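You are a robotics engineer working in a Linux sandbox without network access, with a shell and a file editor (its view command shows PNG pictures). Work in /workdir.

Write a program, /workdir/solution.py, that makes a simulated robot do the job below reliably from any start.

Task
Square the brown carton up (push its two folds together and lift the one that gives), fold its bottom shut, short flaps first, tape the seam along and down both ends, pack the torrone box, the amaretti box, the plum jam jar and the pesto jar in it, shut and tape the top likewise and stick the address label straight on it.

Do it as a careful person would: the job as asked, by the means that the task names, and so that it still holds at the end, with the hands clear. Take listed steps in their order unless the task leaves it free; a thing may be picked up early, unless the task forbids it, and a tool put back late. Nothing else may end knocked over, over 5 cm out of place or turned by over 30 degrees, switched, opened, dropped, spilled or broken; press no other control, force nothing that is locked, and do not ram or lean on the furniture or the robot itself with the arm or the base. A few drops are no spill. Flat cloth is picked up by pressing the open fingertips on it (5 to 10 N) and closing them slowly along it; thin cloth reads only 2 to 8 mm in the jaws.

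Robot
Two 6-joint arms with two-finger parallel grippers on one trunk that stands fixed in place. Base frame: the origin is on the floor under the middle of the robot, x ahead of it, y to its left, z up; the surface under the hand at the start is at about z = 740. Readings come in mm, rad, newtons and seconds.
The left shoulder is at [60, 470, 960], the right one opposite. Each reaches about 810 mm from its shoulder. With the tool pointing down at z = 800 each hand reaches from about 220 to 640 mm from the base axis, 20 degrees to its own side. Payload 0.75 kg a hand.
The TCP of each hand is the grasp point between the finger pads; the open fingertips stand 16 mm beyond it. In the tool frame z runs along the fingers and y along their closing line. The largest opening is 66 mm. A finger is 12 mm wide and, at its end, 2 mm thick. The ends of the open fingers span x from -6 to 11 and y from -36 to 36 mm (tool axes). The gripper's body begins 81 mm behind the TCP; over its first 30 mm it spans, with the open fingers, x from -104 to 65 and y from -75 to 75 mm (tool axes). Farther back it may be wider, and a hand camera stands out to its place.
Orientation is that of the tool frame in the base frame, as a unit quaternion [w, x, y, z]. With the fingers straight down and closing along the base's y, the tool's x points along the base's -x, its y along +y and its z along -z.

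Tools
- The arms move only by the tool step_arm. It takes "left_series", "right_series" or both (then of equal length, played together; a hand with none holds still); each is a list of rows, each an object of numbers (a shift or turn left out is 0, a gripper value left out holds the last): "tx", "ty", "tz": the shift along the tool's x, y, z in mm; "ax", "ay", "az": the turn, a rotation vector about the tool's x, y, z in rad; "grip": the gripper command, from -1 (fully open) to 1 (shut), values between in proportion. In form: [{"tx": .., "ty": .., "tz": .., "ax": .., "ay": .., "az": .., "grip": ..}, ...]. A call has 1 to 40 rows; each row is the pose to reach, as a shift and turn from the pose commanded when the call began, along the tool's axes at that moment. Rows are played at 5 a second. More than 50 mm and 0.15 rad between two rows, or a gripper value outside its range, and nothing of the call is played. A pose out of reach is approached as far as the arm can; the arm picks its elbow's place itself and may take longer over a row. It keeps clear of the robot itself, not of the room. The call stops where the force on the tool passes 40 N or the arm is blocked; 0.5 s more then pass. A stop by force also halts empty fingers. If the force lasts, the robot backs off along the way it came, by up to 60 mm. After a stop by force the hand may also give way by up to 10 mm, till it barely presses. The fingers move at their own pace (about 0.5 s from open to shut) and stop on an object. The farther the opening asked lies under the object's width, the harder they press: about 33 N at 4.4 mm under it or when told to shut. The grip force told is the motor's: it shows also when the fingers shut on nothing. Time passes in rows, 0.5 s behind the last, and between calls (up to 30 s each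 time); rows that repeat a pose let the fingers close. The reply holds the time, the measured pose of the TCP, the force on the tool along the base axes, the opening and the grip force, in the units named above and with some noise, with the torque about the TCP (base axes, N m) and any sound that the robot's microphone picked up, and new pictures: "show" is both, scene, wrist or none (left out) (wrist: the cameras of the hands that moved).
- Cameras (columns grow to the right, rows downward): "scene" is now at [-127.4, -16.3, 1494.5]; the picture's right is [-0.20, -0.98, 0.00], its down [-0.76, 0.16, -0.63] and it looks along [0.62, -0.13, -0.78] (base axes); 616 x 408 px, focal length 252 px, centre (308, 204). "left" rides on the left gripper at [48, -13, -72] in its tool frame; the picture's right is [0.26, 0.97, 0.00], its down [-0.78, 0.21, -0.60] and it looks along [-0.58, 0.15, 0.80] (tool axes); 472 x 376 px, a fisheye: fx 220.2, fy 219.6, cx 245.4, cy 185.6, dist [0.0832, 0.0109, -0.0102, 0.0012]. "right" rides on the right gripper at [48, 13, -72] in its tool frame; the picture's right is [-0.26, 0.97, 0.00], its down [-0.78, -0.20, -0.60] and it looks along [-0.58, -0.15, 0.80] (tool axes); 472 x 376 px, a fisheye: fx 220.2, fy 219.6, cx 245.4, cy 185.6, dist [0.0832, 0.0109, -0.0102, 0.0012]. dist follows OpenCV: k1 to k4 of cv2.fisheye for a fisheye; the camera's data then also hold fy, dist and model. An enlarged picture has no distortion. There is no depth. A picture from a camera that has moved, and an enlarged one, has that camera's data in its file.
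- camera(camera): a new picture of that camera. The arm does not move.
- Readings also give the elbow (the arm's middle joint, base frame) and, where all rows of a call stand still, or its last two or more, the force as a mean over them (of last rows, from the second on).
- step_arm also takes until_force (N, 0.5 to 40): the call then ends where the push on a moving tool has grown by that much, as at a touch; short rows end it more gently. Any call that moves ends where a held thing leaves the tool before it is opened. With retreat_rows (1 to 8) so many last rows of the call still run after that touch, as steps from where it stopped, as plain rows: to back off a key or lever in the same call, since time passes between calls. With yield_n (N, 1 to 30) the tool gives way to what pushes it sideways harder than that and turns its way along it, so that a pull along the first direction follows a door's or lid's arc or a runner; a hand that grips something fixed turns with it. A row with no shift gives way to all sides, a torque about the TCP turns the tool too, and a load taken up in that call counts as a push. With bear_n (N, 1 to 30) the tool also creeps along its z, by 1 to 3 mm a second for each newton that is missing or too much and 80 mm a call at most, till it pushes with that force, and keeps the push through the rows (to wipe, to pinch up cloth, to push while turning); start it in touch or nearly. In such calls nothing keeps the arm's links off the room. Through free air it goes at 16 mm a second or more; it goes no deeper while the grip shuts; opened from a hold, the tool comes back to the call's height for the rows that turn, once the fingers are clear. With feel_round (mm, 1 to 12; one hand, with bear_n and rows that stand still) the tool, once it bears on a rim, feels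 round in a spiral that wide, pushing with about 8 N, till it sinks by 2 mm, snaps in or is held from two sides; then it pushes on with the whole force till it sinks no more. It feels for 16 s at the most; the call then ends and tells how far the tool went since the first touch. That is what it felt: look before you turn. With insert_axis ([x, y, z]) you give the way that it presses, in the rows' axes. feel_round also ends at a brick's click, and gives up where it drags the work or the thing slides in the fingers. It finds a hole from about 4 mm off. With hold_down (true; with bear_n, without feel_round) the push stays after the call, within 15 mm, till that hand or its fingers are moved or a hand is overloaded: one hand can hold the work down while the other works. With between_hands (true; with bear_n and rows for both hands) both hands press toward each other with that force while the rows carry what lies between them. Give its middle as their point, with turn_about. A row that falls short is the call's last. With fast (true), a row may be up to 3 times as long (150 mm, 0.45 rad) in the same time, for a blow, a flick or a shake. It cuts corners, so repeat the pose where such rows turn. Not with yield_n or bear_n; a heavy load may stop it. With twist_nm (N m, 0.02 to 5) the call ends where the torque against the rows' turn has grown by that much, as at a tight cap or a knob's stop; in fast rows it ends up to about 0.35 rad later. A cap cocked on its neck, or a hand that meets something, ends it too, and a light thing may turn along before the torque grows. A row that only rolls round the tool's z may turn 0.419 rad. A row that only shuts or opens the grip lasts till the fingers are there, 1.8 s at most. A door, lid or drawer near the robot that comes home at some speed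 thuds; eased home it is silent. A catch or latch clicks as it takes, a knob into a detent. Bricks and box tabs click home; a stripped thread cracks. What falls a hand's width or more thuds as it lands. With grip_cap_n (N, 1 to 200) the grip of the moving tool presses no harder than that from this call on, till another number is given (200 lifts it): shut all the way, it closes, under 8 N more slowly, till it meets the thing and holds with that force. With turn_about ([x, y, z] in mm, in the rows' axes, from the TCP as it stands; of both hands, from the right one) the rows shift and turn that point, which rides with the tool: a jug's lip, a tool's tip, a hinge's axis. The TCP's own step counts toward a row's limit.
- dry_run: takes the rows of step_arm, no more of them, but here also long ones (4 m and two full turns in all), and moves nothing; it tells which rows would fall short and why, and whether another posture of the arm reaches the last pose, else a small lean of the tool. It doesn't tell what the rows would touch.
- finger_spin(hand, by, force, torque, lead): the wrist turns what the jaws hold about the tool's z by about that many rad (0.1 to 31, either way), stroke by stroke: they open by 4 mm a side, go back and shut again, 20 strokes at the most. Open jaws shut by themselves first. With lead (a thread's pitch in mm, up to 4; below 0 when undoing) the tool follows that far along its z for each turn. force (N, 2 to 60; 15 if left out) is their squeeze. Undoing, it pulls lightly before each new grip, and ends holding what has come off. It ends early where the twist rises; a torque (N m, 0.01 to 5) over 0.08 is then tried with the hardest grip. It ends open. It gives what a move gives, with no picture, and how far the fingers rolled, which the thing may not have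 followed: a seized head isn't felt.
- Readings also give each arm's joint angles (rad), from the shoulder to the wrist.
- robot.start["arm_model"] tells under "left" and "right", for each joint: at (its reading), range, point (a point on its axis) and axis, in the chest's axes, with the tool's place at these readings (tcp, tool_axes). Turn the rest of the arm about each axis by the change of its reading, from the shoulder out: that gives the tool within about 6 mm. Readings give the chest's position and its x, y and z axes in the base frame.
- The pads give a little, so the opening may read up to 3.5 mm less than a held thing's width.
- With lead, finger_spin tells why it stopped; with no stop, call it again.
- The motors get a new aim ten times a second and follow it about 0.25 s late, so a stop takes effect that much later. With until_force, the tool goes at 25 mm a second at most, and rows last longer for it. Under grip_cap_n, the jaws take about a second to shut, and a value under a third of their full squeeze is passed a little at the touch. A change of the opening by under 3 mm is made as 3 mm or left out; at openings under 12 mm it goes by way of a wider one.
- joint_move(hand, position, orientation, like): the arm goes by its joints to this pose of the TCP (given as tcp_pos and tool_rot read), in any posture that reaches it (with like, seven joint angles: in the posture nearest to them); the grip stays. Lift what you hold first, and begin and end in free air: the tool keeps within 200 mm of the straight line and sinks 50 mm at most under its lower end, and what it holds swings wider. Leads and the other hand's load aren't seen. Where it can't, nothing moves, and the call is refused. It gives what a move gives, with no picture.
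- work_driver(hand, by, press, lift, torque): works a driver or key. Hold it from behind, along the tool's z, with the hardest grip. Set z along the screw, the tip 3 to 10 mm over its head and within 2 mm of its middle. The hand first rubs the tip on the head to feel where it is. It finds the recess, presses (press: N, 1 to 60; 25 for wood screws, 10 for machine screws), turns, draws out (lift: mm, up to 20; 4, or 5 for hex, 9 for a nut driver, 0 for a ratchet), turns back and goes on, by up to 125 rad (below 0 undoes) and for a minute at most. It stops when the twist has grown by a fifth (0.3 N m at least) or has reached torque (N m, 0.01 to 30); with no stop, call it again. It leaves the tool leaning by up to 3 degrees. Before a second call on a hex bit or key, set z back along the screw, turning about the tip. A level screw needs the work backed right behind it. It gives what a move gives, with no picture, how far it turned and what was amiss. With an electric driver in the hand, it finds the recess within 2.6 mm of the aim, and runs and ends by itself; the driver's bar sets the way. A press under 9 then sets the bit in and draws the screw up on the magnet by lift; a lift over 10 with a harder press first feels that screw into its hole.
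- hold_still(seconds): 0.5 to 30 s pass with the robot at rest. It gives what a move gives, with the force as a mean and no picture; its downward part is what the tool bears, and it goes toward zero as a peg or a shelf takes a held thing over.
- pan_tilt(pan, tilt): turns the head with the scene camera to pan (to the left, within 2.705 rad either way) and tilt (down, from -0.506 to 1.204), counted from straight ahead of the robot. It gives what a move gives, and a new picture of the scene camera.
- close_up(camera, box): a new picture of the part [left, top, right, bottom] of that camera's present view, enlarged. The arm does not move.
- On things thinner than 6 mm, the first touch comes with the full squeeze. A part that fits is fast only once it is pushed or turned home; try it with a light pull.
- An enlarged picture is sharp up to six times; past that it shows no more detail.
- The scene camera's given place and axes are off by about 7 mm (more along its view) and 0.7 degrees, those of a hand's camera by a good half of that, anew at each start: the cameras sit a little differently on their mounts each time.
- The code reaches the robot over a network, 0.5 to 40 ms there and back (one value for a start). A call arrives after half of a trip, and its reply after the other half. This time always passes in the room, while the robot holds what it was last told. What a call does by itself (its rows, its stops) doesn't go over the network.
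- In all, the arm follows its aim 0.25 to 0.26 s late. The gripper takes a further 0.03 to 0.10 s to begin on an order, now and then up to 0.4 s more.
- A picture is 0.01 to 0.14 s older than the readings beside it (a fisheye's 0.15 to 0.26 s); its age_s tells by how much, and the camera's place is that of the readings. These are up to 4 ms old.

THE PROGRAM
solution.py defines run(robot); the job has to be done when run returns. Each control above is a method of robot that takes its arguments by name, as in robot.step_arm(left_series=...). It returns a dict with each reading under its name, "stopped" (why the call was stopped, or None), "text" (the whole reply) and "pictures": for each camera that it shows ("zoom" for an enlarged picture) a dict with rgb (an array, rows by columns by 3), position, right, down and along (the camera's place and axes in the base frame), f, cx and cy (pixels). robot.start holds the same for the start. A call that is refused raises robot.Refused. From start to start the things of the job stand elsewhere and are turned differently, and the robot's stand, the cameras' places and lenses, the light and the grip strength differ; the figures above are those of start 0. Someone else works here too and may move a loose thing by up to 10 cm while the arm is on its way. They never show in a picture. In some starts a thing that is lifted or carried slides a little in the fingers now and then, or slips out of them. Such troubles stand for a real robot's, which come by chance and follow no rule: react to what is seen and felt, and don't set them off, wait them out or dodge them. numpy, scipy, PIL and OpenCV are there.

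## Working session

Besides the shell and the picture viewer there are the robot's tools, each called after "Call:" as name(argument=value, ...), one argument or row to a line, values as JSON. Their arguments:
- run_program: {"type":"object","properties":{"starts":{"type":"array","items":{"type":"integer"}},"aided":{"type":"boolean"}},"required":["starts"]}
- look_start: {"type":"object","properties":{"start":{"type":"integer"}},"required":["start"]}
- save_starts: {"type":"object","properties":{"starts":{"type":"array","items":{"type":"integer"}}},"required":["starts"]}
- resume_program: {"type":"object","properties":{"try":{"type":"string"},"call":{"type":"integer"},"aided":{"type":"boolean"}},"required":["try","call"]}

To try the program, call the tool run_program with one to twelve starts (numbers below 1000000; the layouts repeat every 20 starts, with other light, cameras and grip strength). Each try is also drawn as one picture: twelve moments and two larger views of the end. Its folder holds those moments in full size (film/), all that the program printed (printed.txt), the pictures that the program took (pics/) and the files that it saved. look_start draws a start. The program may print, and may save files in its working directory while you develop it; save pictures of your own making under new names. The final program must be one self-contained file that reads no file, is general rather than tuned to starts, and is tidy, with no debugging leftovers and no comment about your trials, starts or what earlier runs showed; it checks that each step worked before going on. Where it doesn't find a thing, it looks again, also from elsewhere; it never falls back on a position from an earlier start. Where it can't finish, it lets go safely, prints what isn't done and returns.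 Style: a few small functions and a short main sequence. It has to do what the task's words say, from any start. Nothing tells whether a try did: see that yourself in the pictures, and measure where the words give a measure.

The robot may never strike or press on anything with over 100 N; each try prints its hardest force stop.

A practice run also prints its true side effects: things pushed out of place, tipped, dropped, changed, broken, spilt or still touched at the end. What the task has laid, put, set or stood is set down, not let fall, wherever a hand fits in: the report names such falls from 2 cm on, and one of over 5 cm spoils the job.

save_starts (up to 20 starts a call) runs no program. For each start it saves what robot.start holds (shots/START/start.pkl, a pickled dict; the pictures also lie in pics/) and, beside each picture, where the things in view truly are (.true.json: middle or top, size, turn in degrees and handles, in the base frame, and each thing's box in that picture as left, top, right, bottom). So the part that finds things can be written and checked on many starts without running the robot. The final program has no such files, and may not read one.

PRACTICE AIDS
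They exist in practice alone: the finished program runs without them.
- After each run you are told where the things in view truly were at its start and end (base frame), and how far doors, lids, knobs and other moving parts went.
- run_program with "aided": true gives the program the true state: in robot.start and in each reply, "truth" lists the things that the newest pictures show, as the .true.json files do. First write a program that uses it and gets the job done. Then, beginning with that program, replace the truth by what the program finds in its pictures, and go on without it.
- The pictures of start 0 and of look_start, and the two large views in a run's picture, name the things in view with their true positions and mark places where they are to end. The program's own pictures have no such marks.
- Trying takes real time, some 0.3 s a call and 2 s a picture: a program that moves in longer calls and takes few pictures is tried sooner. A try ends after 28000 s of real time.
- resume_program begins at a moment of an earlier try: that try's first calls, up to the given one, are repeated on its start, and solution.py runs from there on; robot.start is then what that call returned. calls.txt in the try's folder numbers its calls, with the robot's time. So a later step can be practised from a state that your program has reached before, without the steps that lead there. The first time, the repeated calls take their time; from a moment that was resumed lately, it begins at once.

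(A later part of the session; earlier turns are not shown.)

View /workdir/v/a.png

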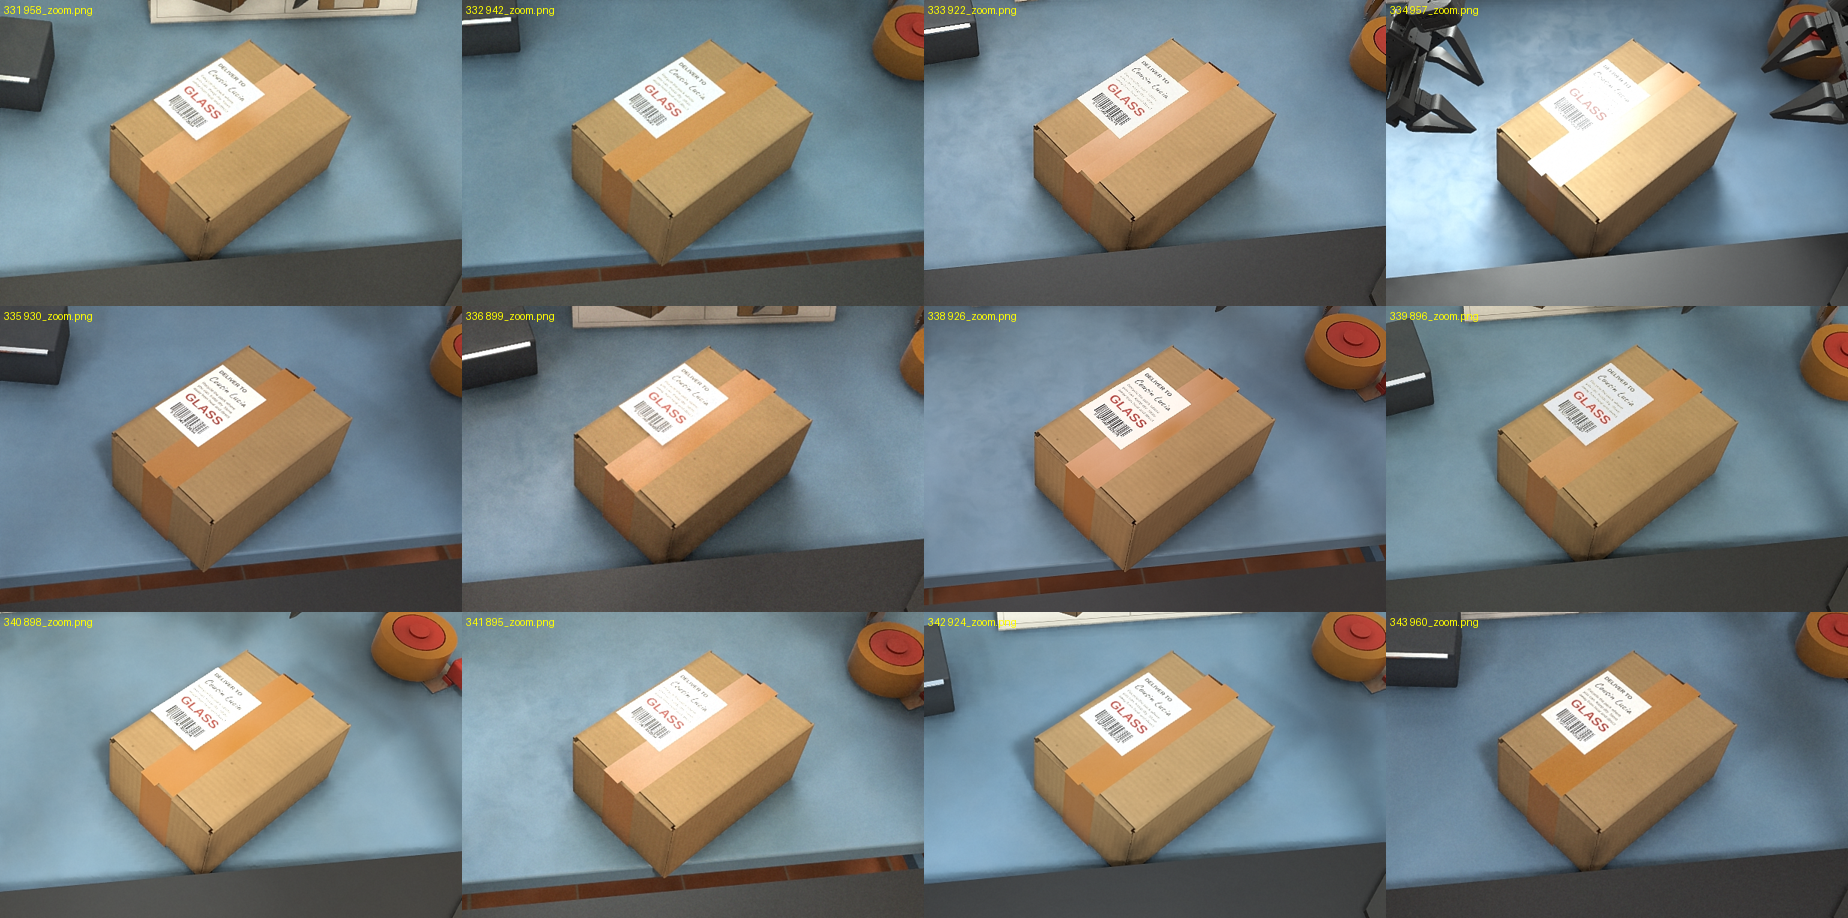

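View /workdir/v/b.png

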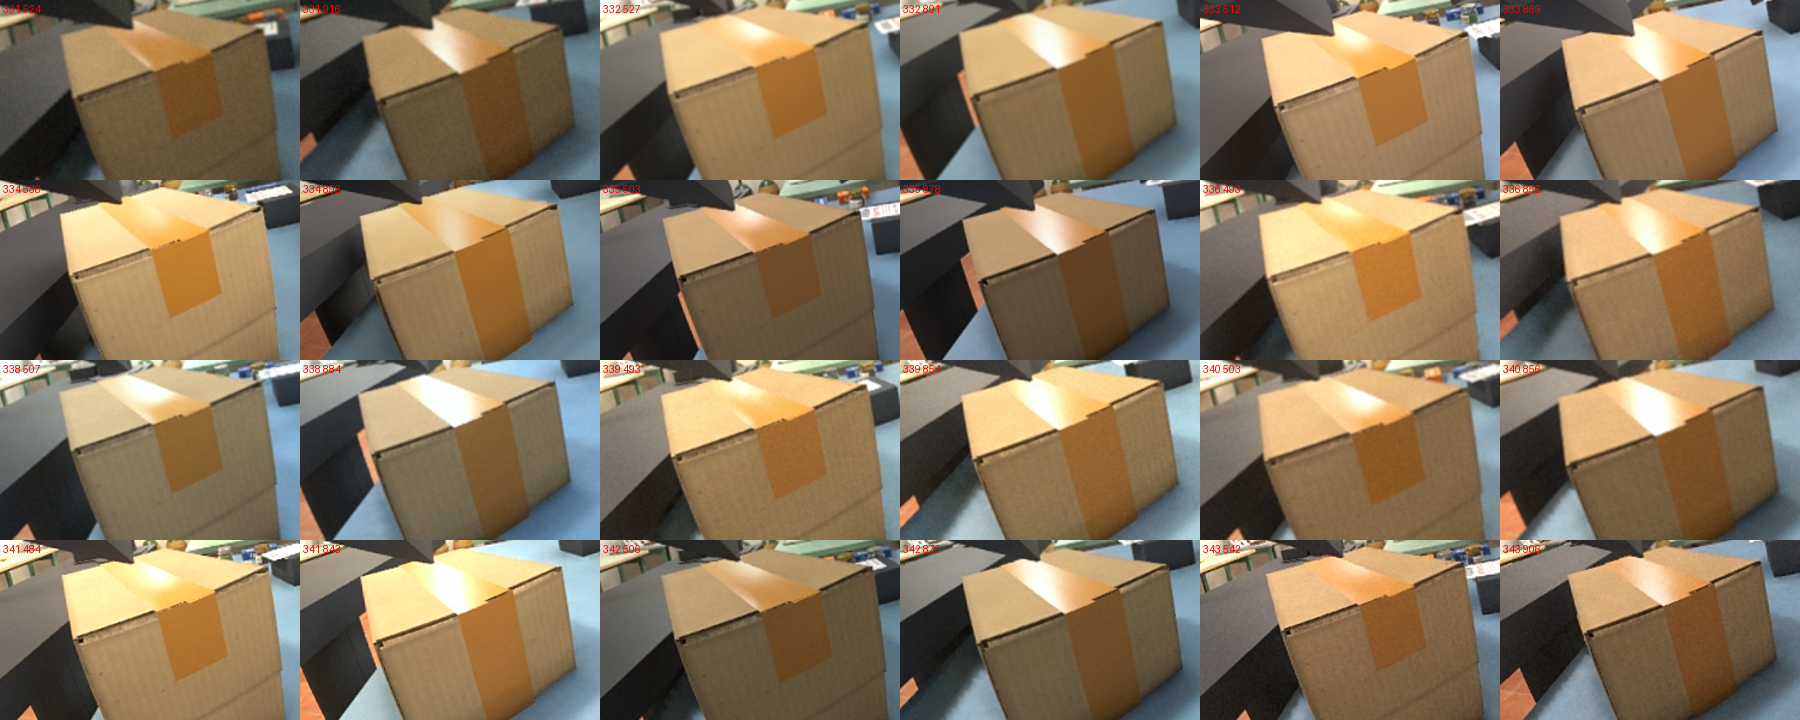

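View /workdir/runs/122_start334/film.png

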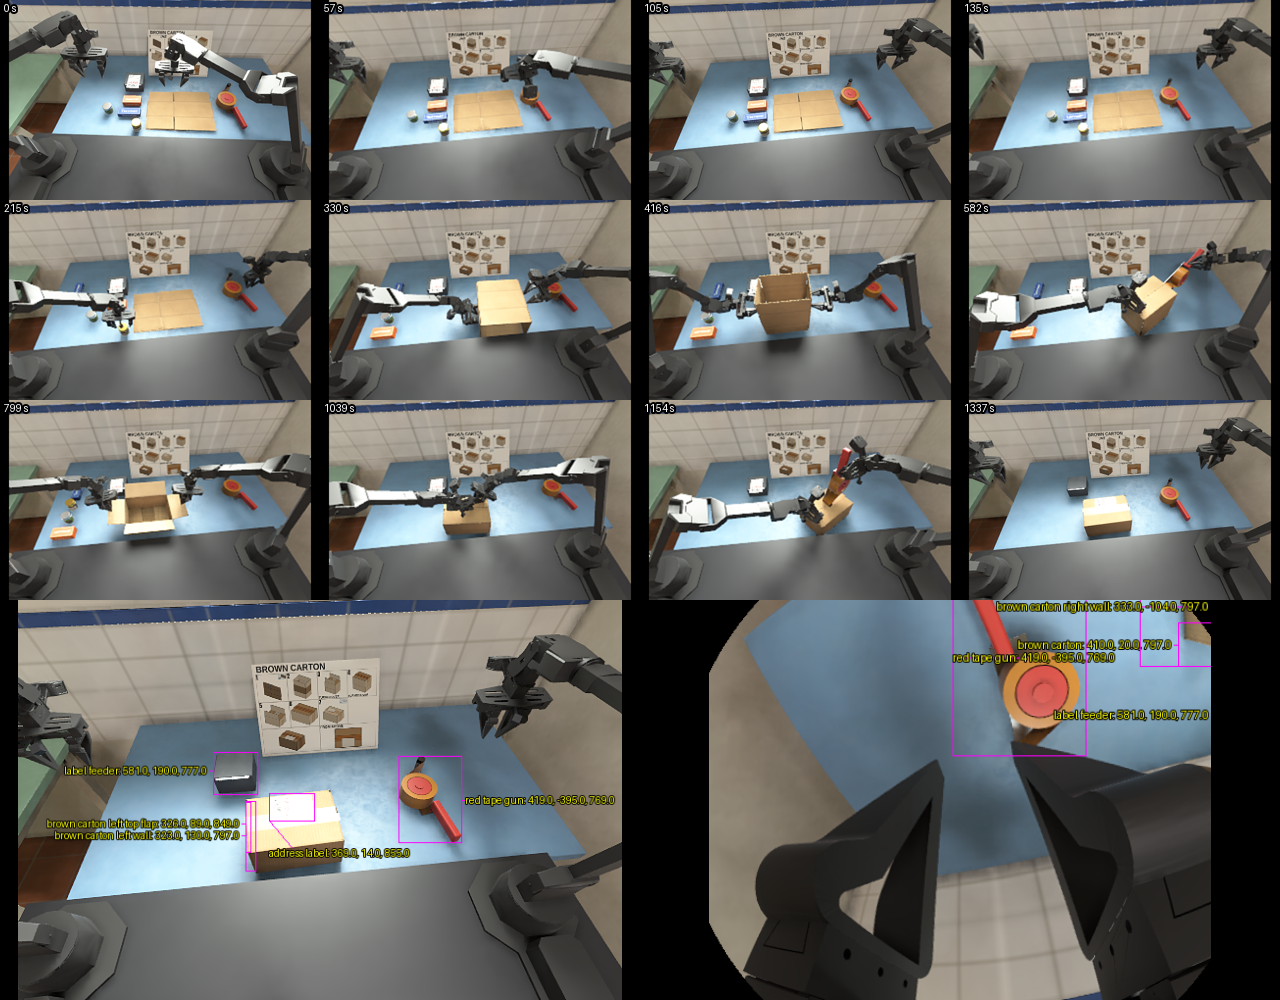

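```bash
cd /workdir; grep -n "class Label" -A22 solution.py | head -40; grep -n "def put_gun_back" -A14 solution.py; python3 - <<'E'
import glob
from PIL import Image,ImageDraw
def around(s,n):
    Z=sorted((int(f.split('/')[-1].split('_')[0]),f) for f in glob.glob(f'/workdir/runs/122_start{s}/pics/*.png'))
    i=[k for k,(m,f) in enumerate(Z) if m==n][0]
    return [f for m,f in Z[i-4:i]]+[Z[i+1][1]]
rows=[around(331,658),around(332,242),around(334,153),around(335,218),around(335,643),around(343,172)]
M=Image.new('RGB',(330*5,230*len(rows)))
for j,r in enumerate(rows):
    for i,f in enumerate(r):
        t=Image.open(f).convert('RGB').resize((330,230)); ImageDraw.Draw(t).text((4,4),f.split('start')[-1],fill=(255,255,0)); M.paste(t,(330*i,230*j))
M.save('/workdir/v/d.png')
Z=sorted(glob.glob('/workdir/runs/122_start340/pics/9*_zoom.png')+glob.glob('/workdir/runs/122_start340/pics/89*_zoom.png')); print(Z)
T=[Image.open(f).convert('RGB').resize((770,510)) for f in Z[-2:]]
M=Image.new('RGB',(770*2,510))
for i,t in enumerate(T): M.paste(t,(770*i,0))
M.save('/workdir/v/e.png')
E
for p in "331 658" "335 643" "343 172" "332 242" "335 218"; do set -- $p; echo "$1: $(ls runs/122_start$1/pics | grep png | awk -F_ -v n=$2 '$1>n-40 && $1<n+12' | tr '\n' ' ')"; done
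```

```text
758:class Label(Thing):
759-    """The label on its feeder; its x axis runs along it, away from the end that stands over the feeder's edge."""
760-    name, style = 'label', Style(is_white)
761-    turns = span(-50, 50, 10)
762-    region = (400, 720), (-100, 350)
763-    enough = 0.7
764-    opening, thickness = 10, 0
765-
766-    def solid(self, x):
767-        """The feeder, and a wide berth round the sticky end."""
768-        return [block(spot(*x[:3]), (-33, 87), (-62, 62), (0, LABEL_HEIGHT)),
769-                block(spot(*x[:3]), (-69, -33), (-50, 50), (LABEL_HEIGHT - 12, LABEL_HEIGHT + 12))]
770-
771-    def visible(self, x):
772-        return [block(spot(*x[:3]), (-57, 57), (-38, 38), (LABEL_HEIGHT, LABEL_HEIGHT + 0.2))]
773-
774-
775-class Leaflet(Thing):
776-    """The sheet that leans at the back of the table; its place is the middle of its foot."""
777-    name, style = 'leaflet', Style(is_lid, is_table, 10)
778-    turns = span(-15, 15, 5)
779-    region = (480, 840), (-480, 120)
780-    enough = 0.15
2341:def put_gun_back(rig):
2342-    gun, home = rig.gun, rig.gun_home
2343-    if gaps(surface_points(gun.solid(home)), rig.carton.solid(rig.carton.x)).min() < 40:
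2344-        shift_carton(rig, rig.packing_place)
2345-    rig.find(gun)
2346-    if not near_enough(gun.pose, gun.pose_of(home), 20, 10):
2347-        move_to(rig, rig.right, gun, (home + (0, 0, turn, 0) for turn in (0, 8, -8)))
2348-    check(near_enough(gun.pose, gun.pose_of(home), 25, 15), 'the tape gun is not back in its place')
2349-    rig.rest()
2350-
2351-
2352-# ---------------------------------------------------------------------------------------------------------- the job
2353-
2354-def take_back(rig, arm):
2355-    if arm.held is rig.gun and arm.mass:
['/workdir/runs/122_start340/pics/895_zoom.png', '/workdir/runs/122_start340/pics/898_zoom.png', '/workdir/runs/122_start340/pics/906_zoom.png', '/workdir/runs/122_start340/pics/907_zoom.png', '/workdir/runs/122_start340/pics/908_zoom.png']
331: 621_left.png 637_zoom.png 643_zoom.png 644_zoom.png 649_left.png 656_zoom.png 657_zoom.png 658_scene.png 659_zoom.png 660_zoom.png 664_left.png 669_left.png 
335: 611_zoom.png 620_zoom.png 621_zoom.png 625_left.png 630_left.png 642_zoom.png 643_scene.png 644_zoom.png 648_left.png 653_left.png 
343: 135_right.png 151_right.png 152_zoom.png 158_left.png 163_left.png 171_zoom.png 172_scene.png 173_zoom.png 178_left.png 
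332: 217_left.png 218_zoom.png 223_left.png 228_left.png 242_scene.png 243_zoom.png 247_left.png 252_left.png 
335: 195_left.png 196_zoom.png 200_left.png 206_left.png 218_scene.png 219_zoom.png 223_left.png 228_left.png 
```

View /workdir/v/c.png

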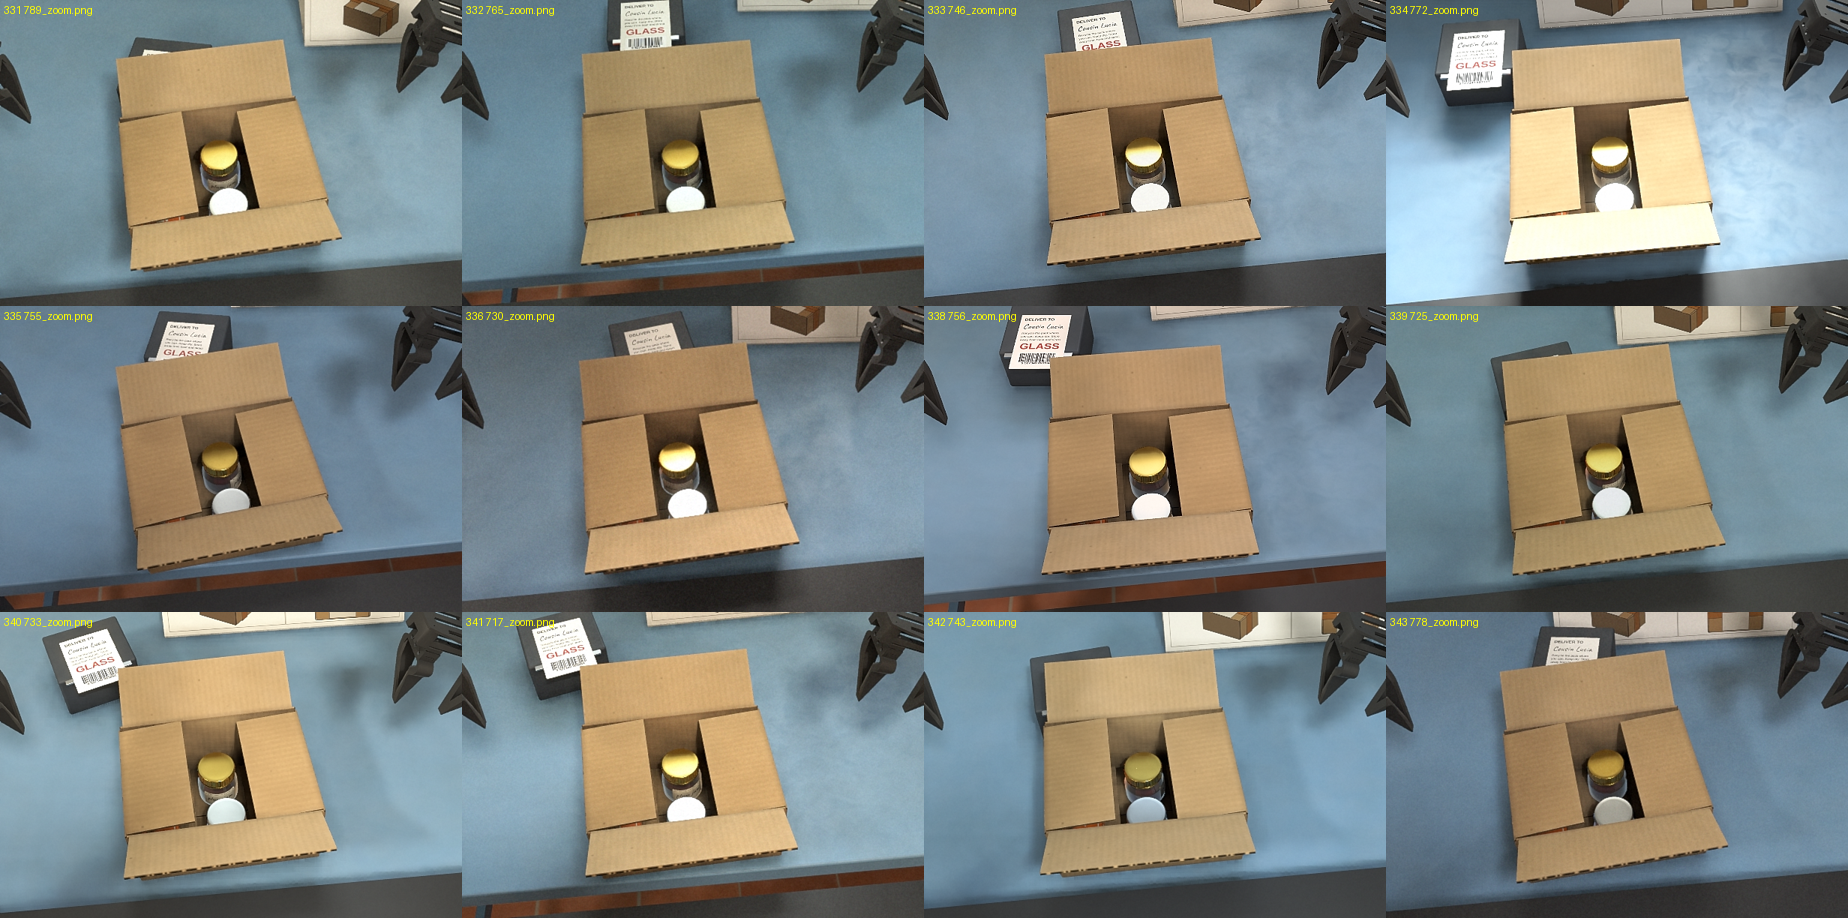

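View /workdir/v/d.png

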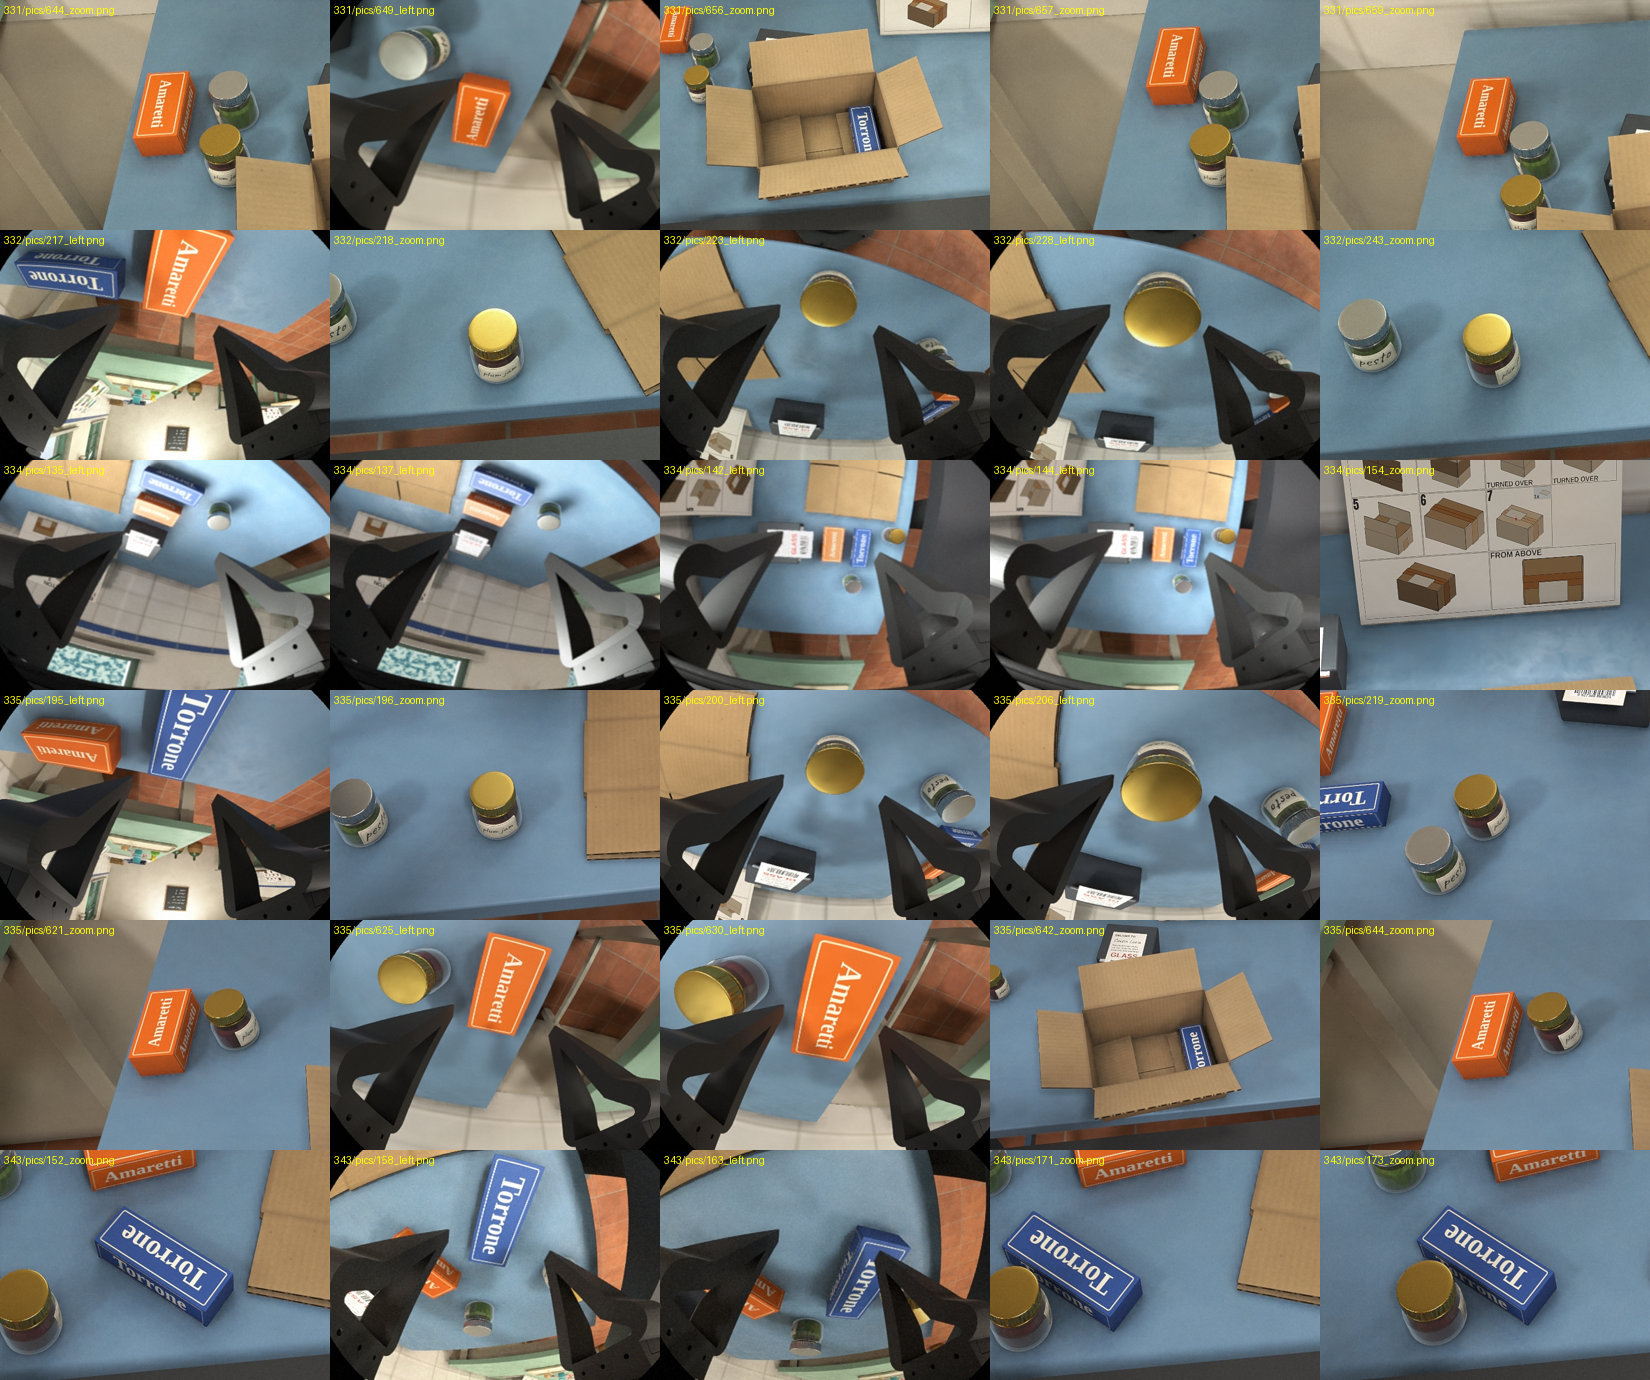

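View /workdir/v/e.png

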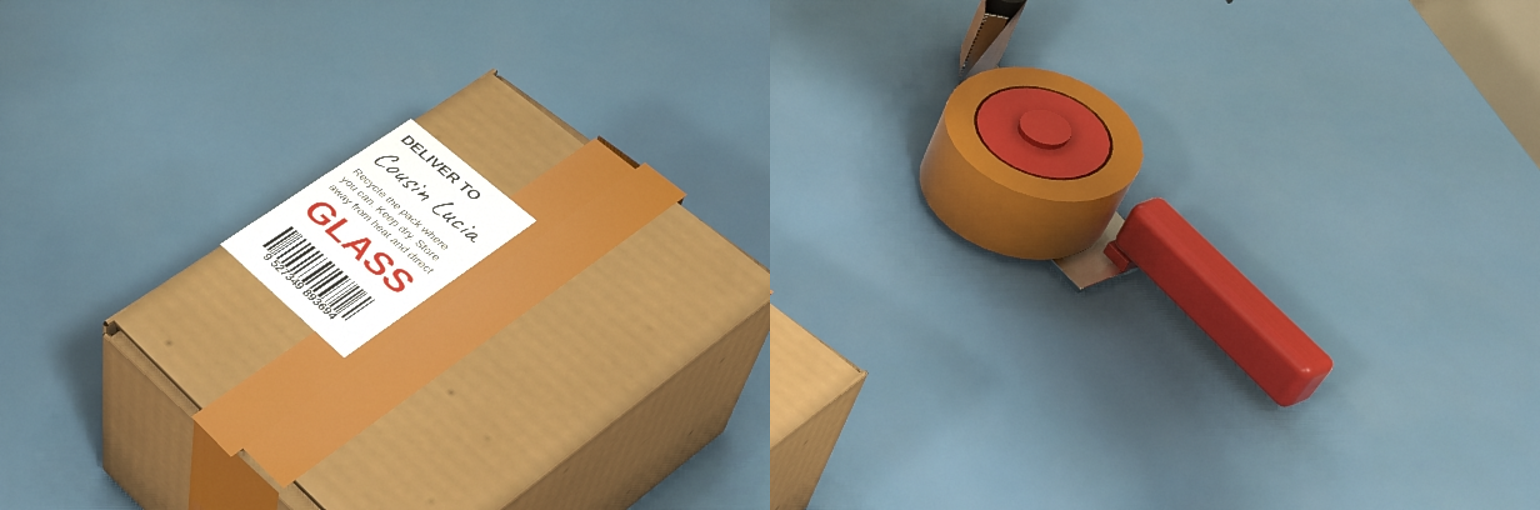

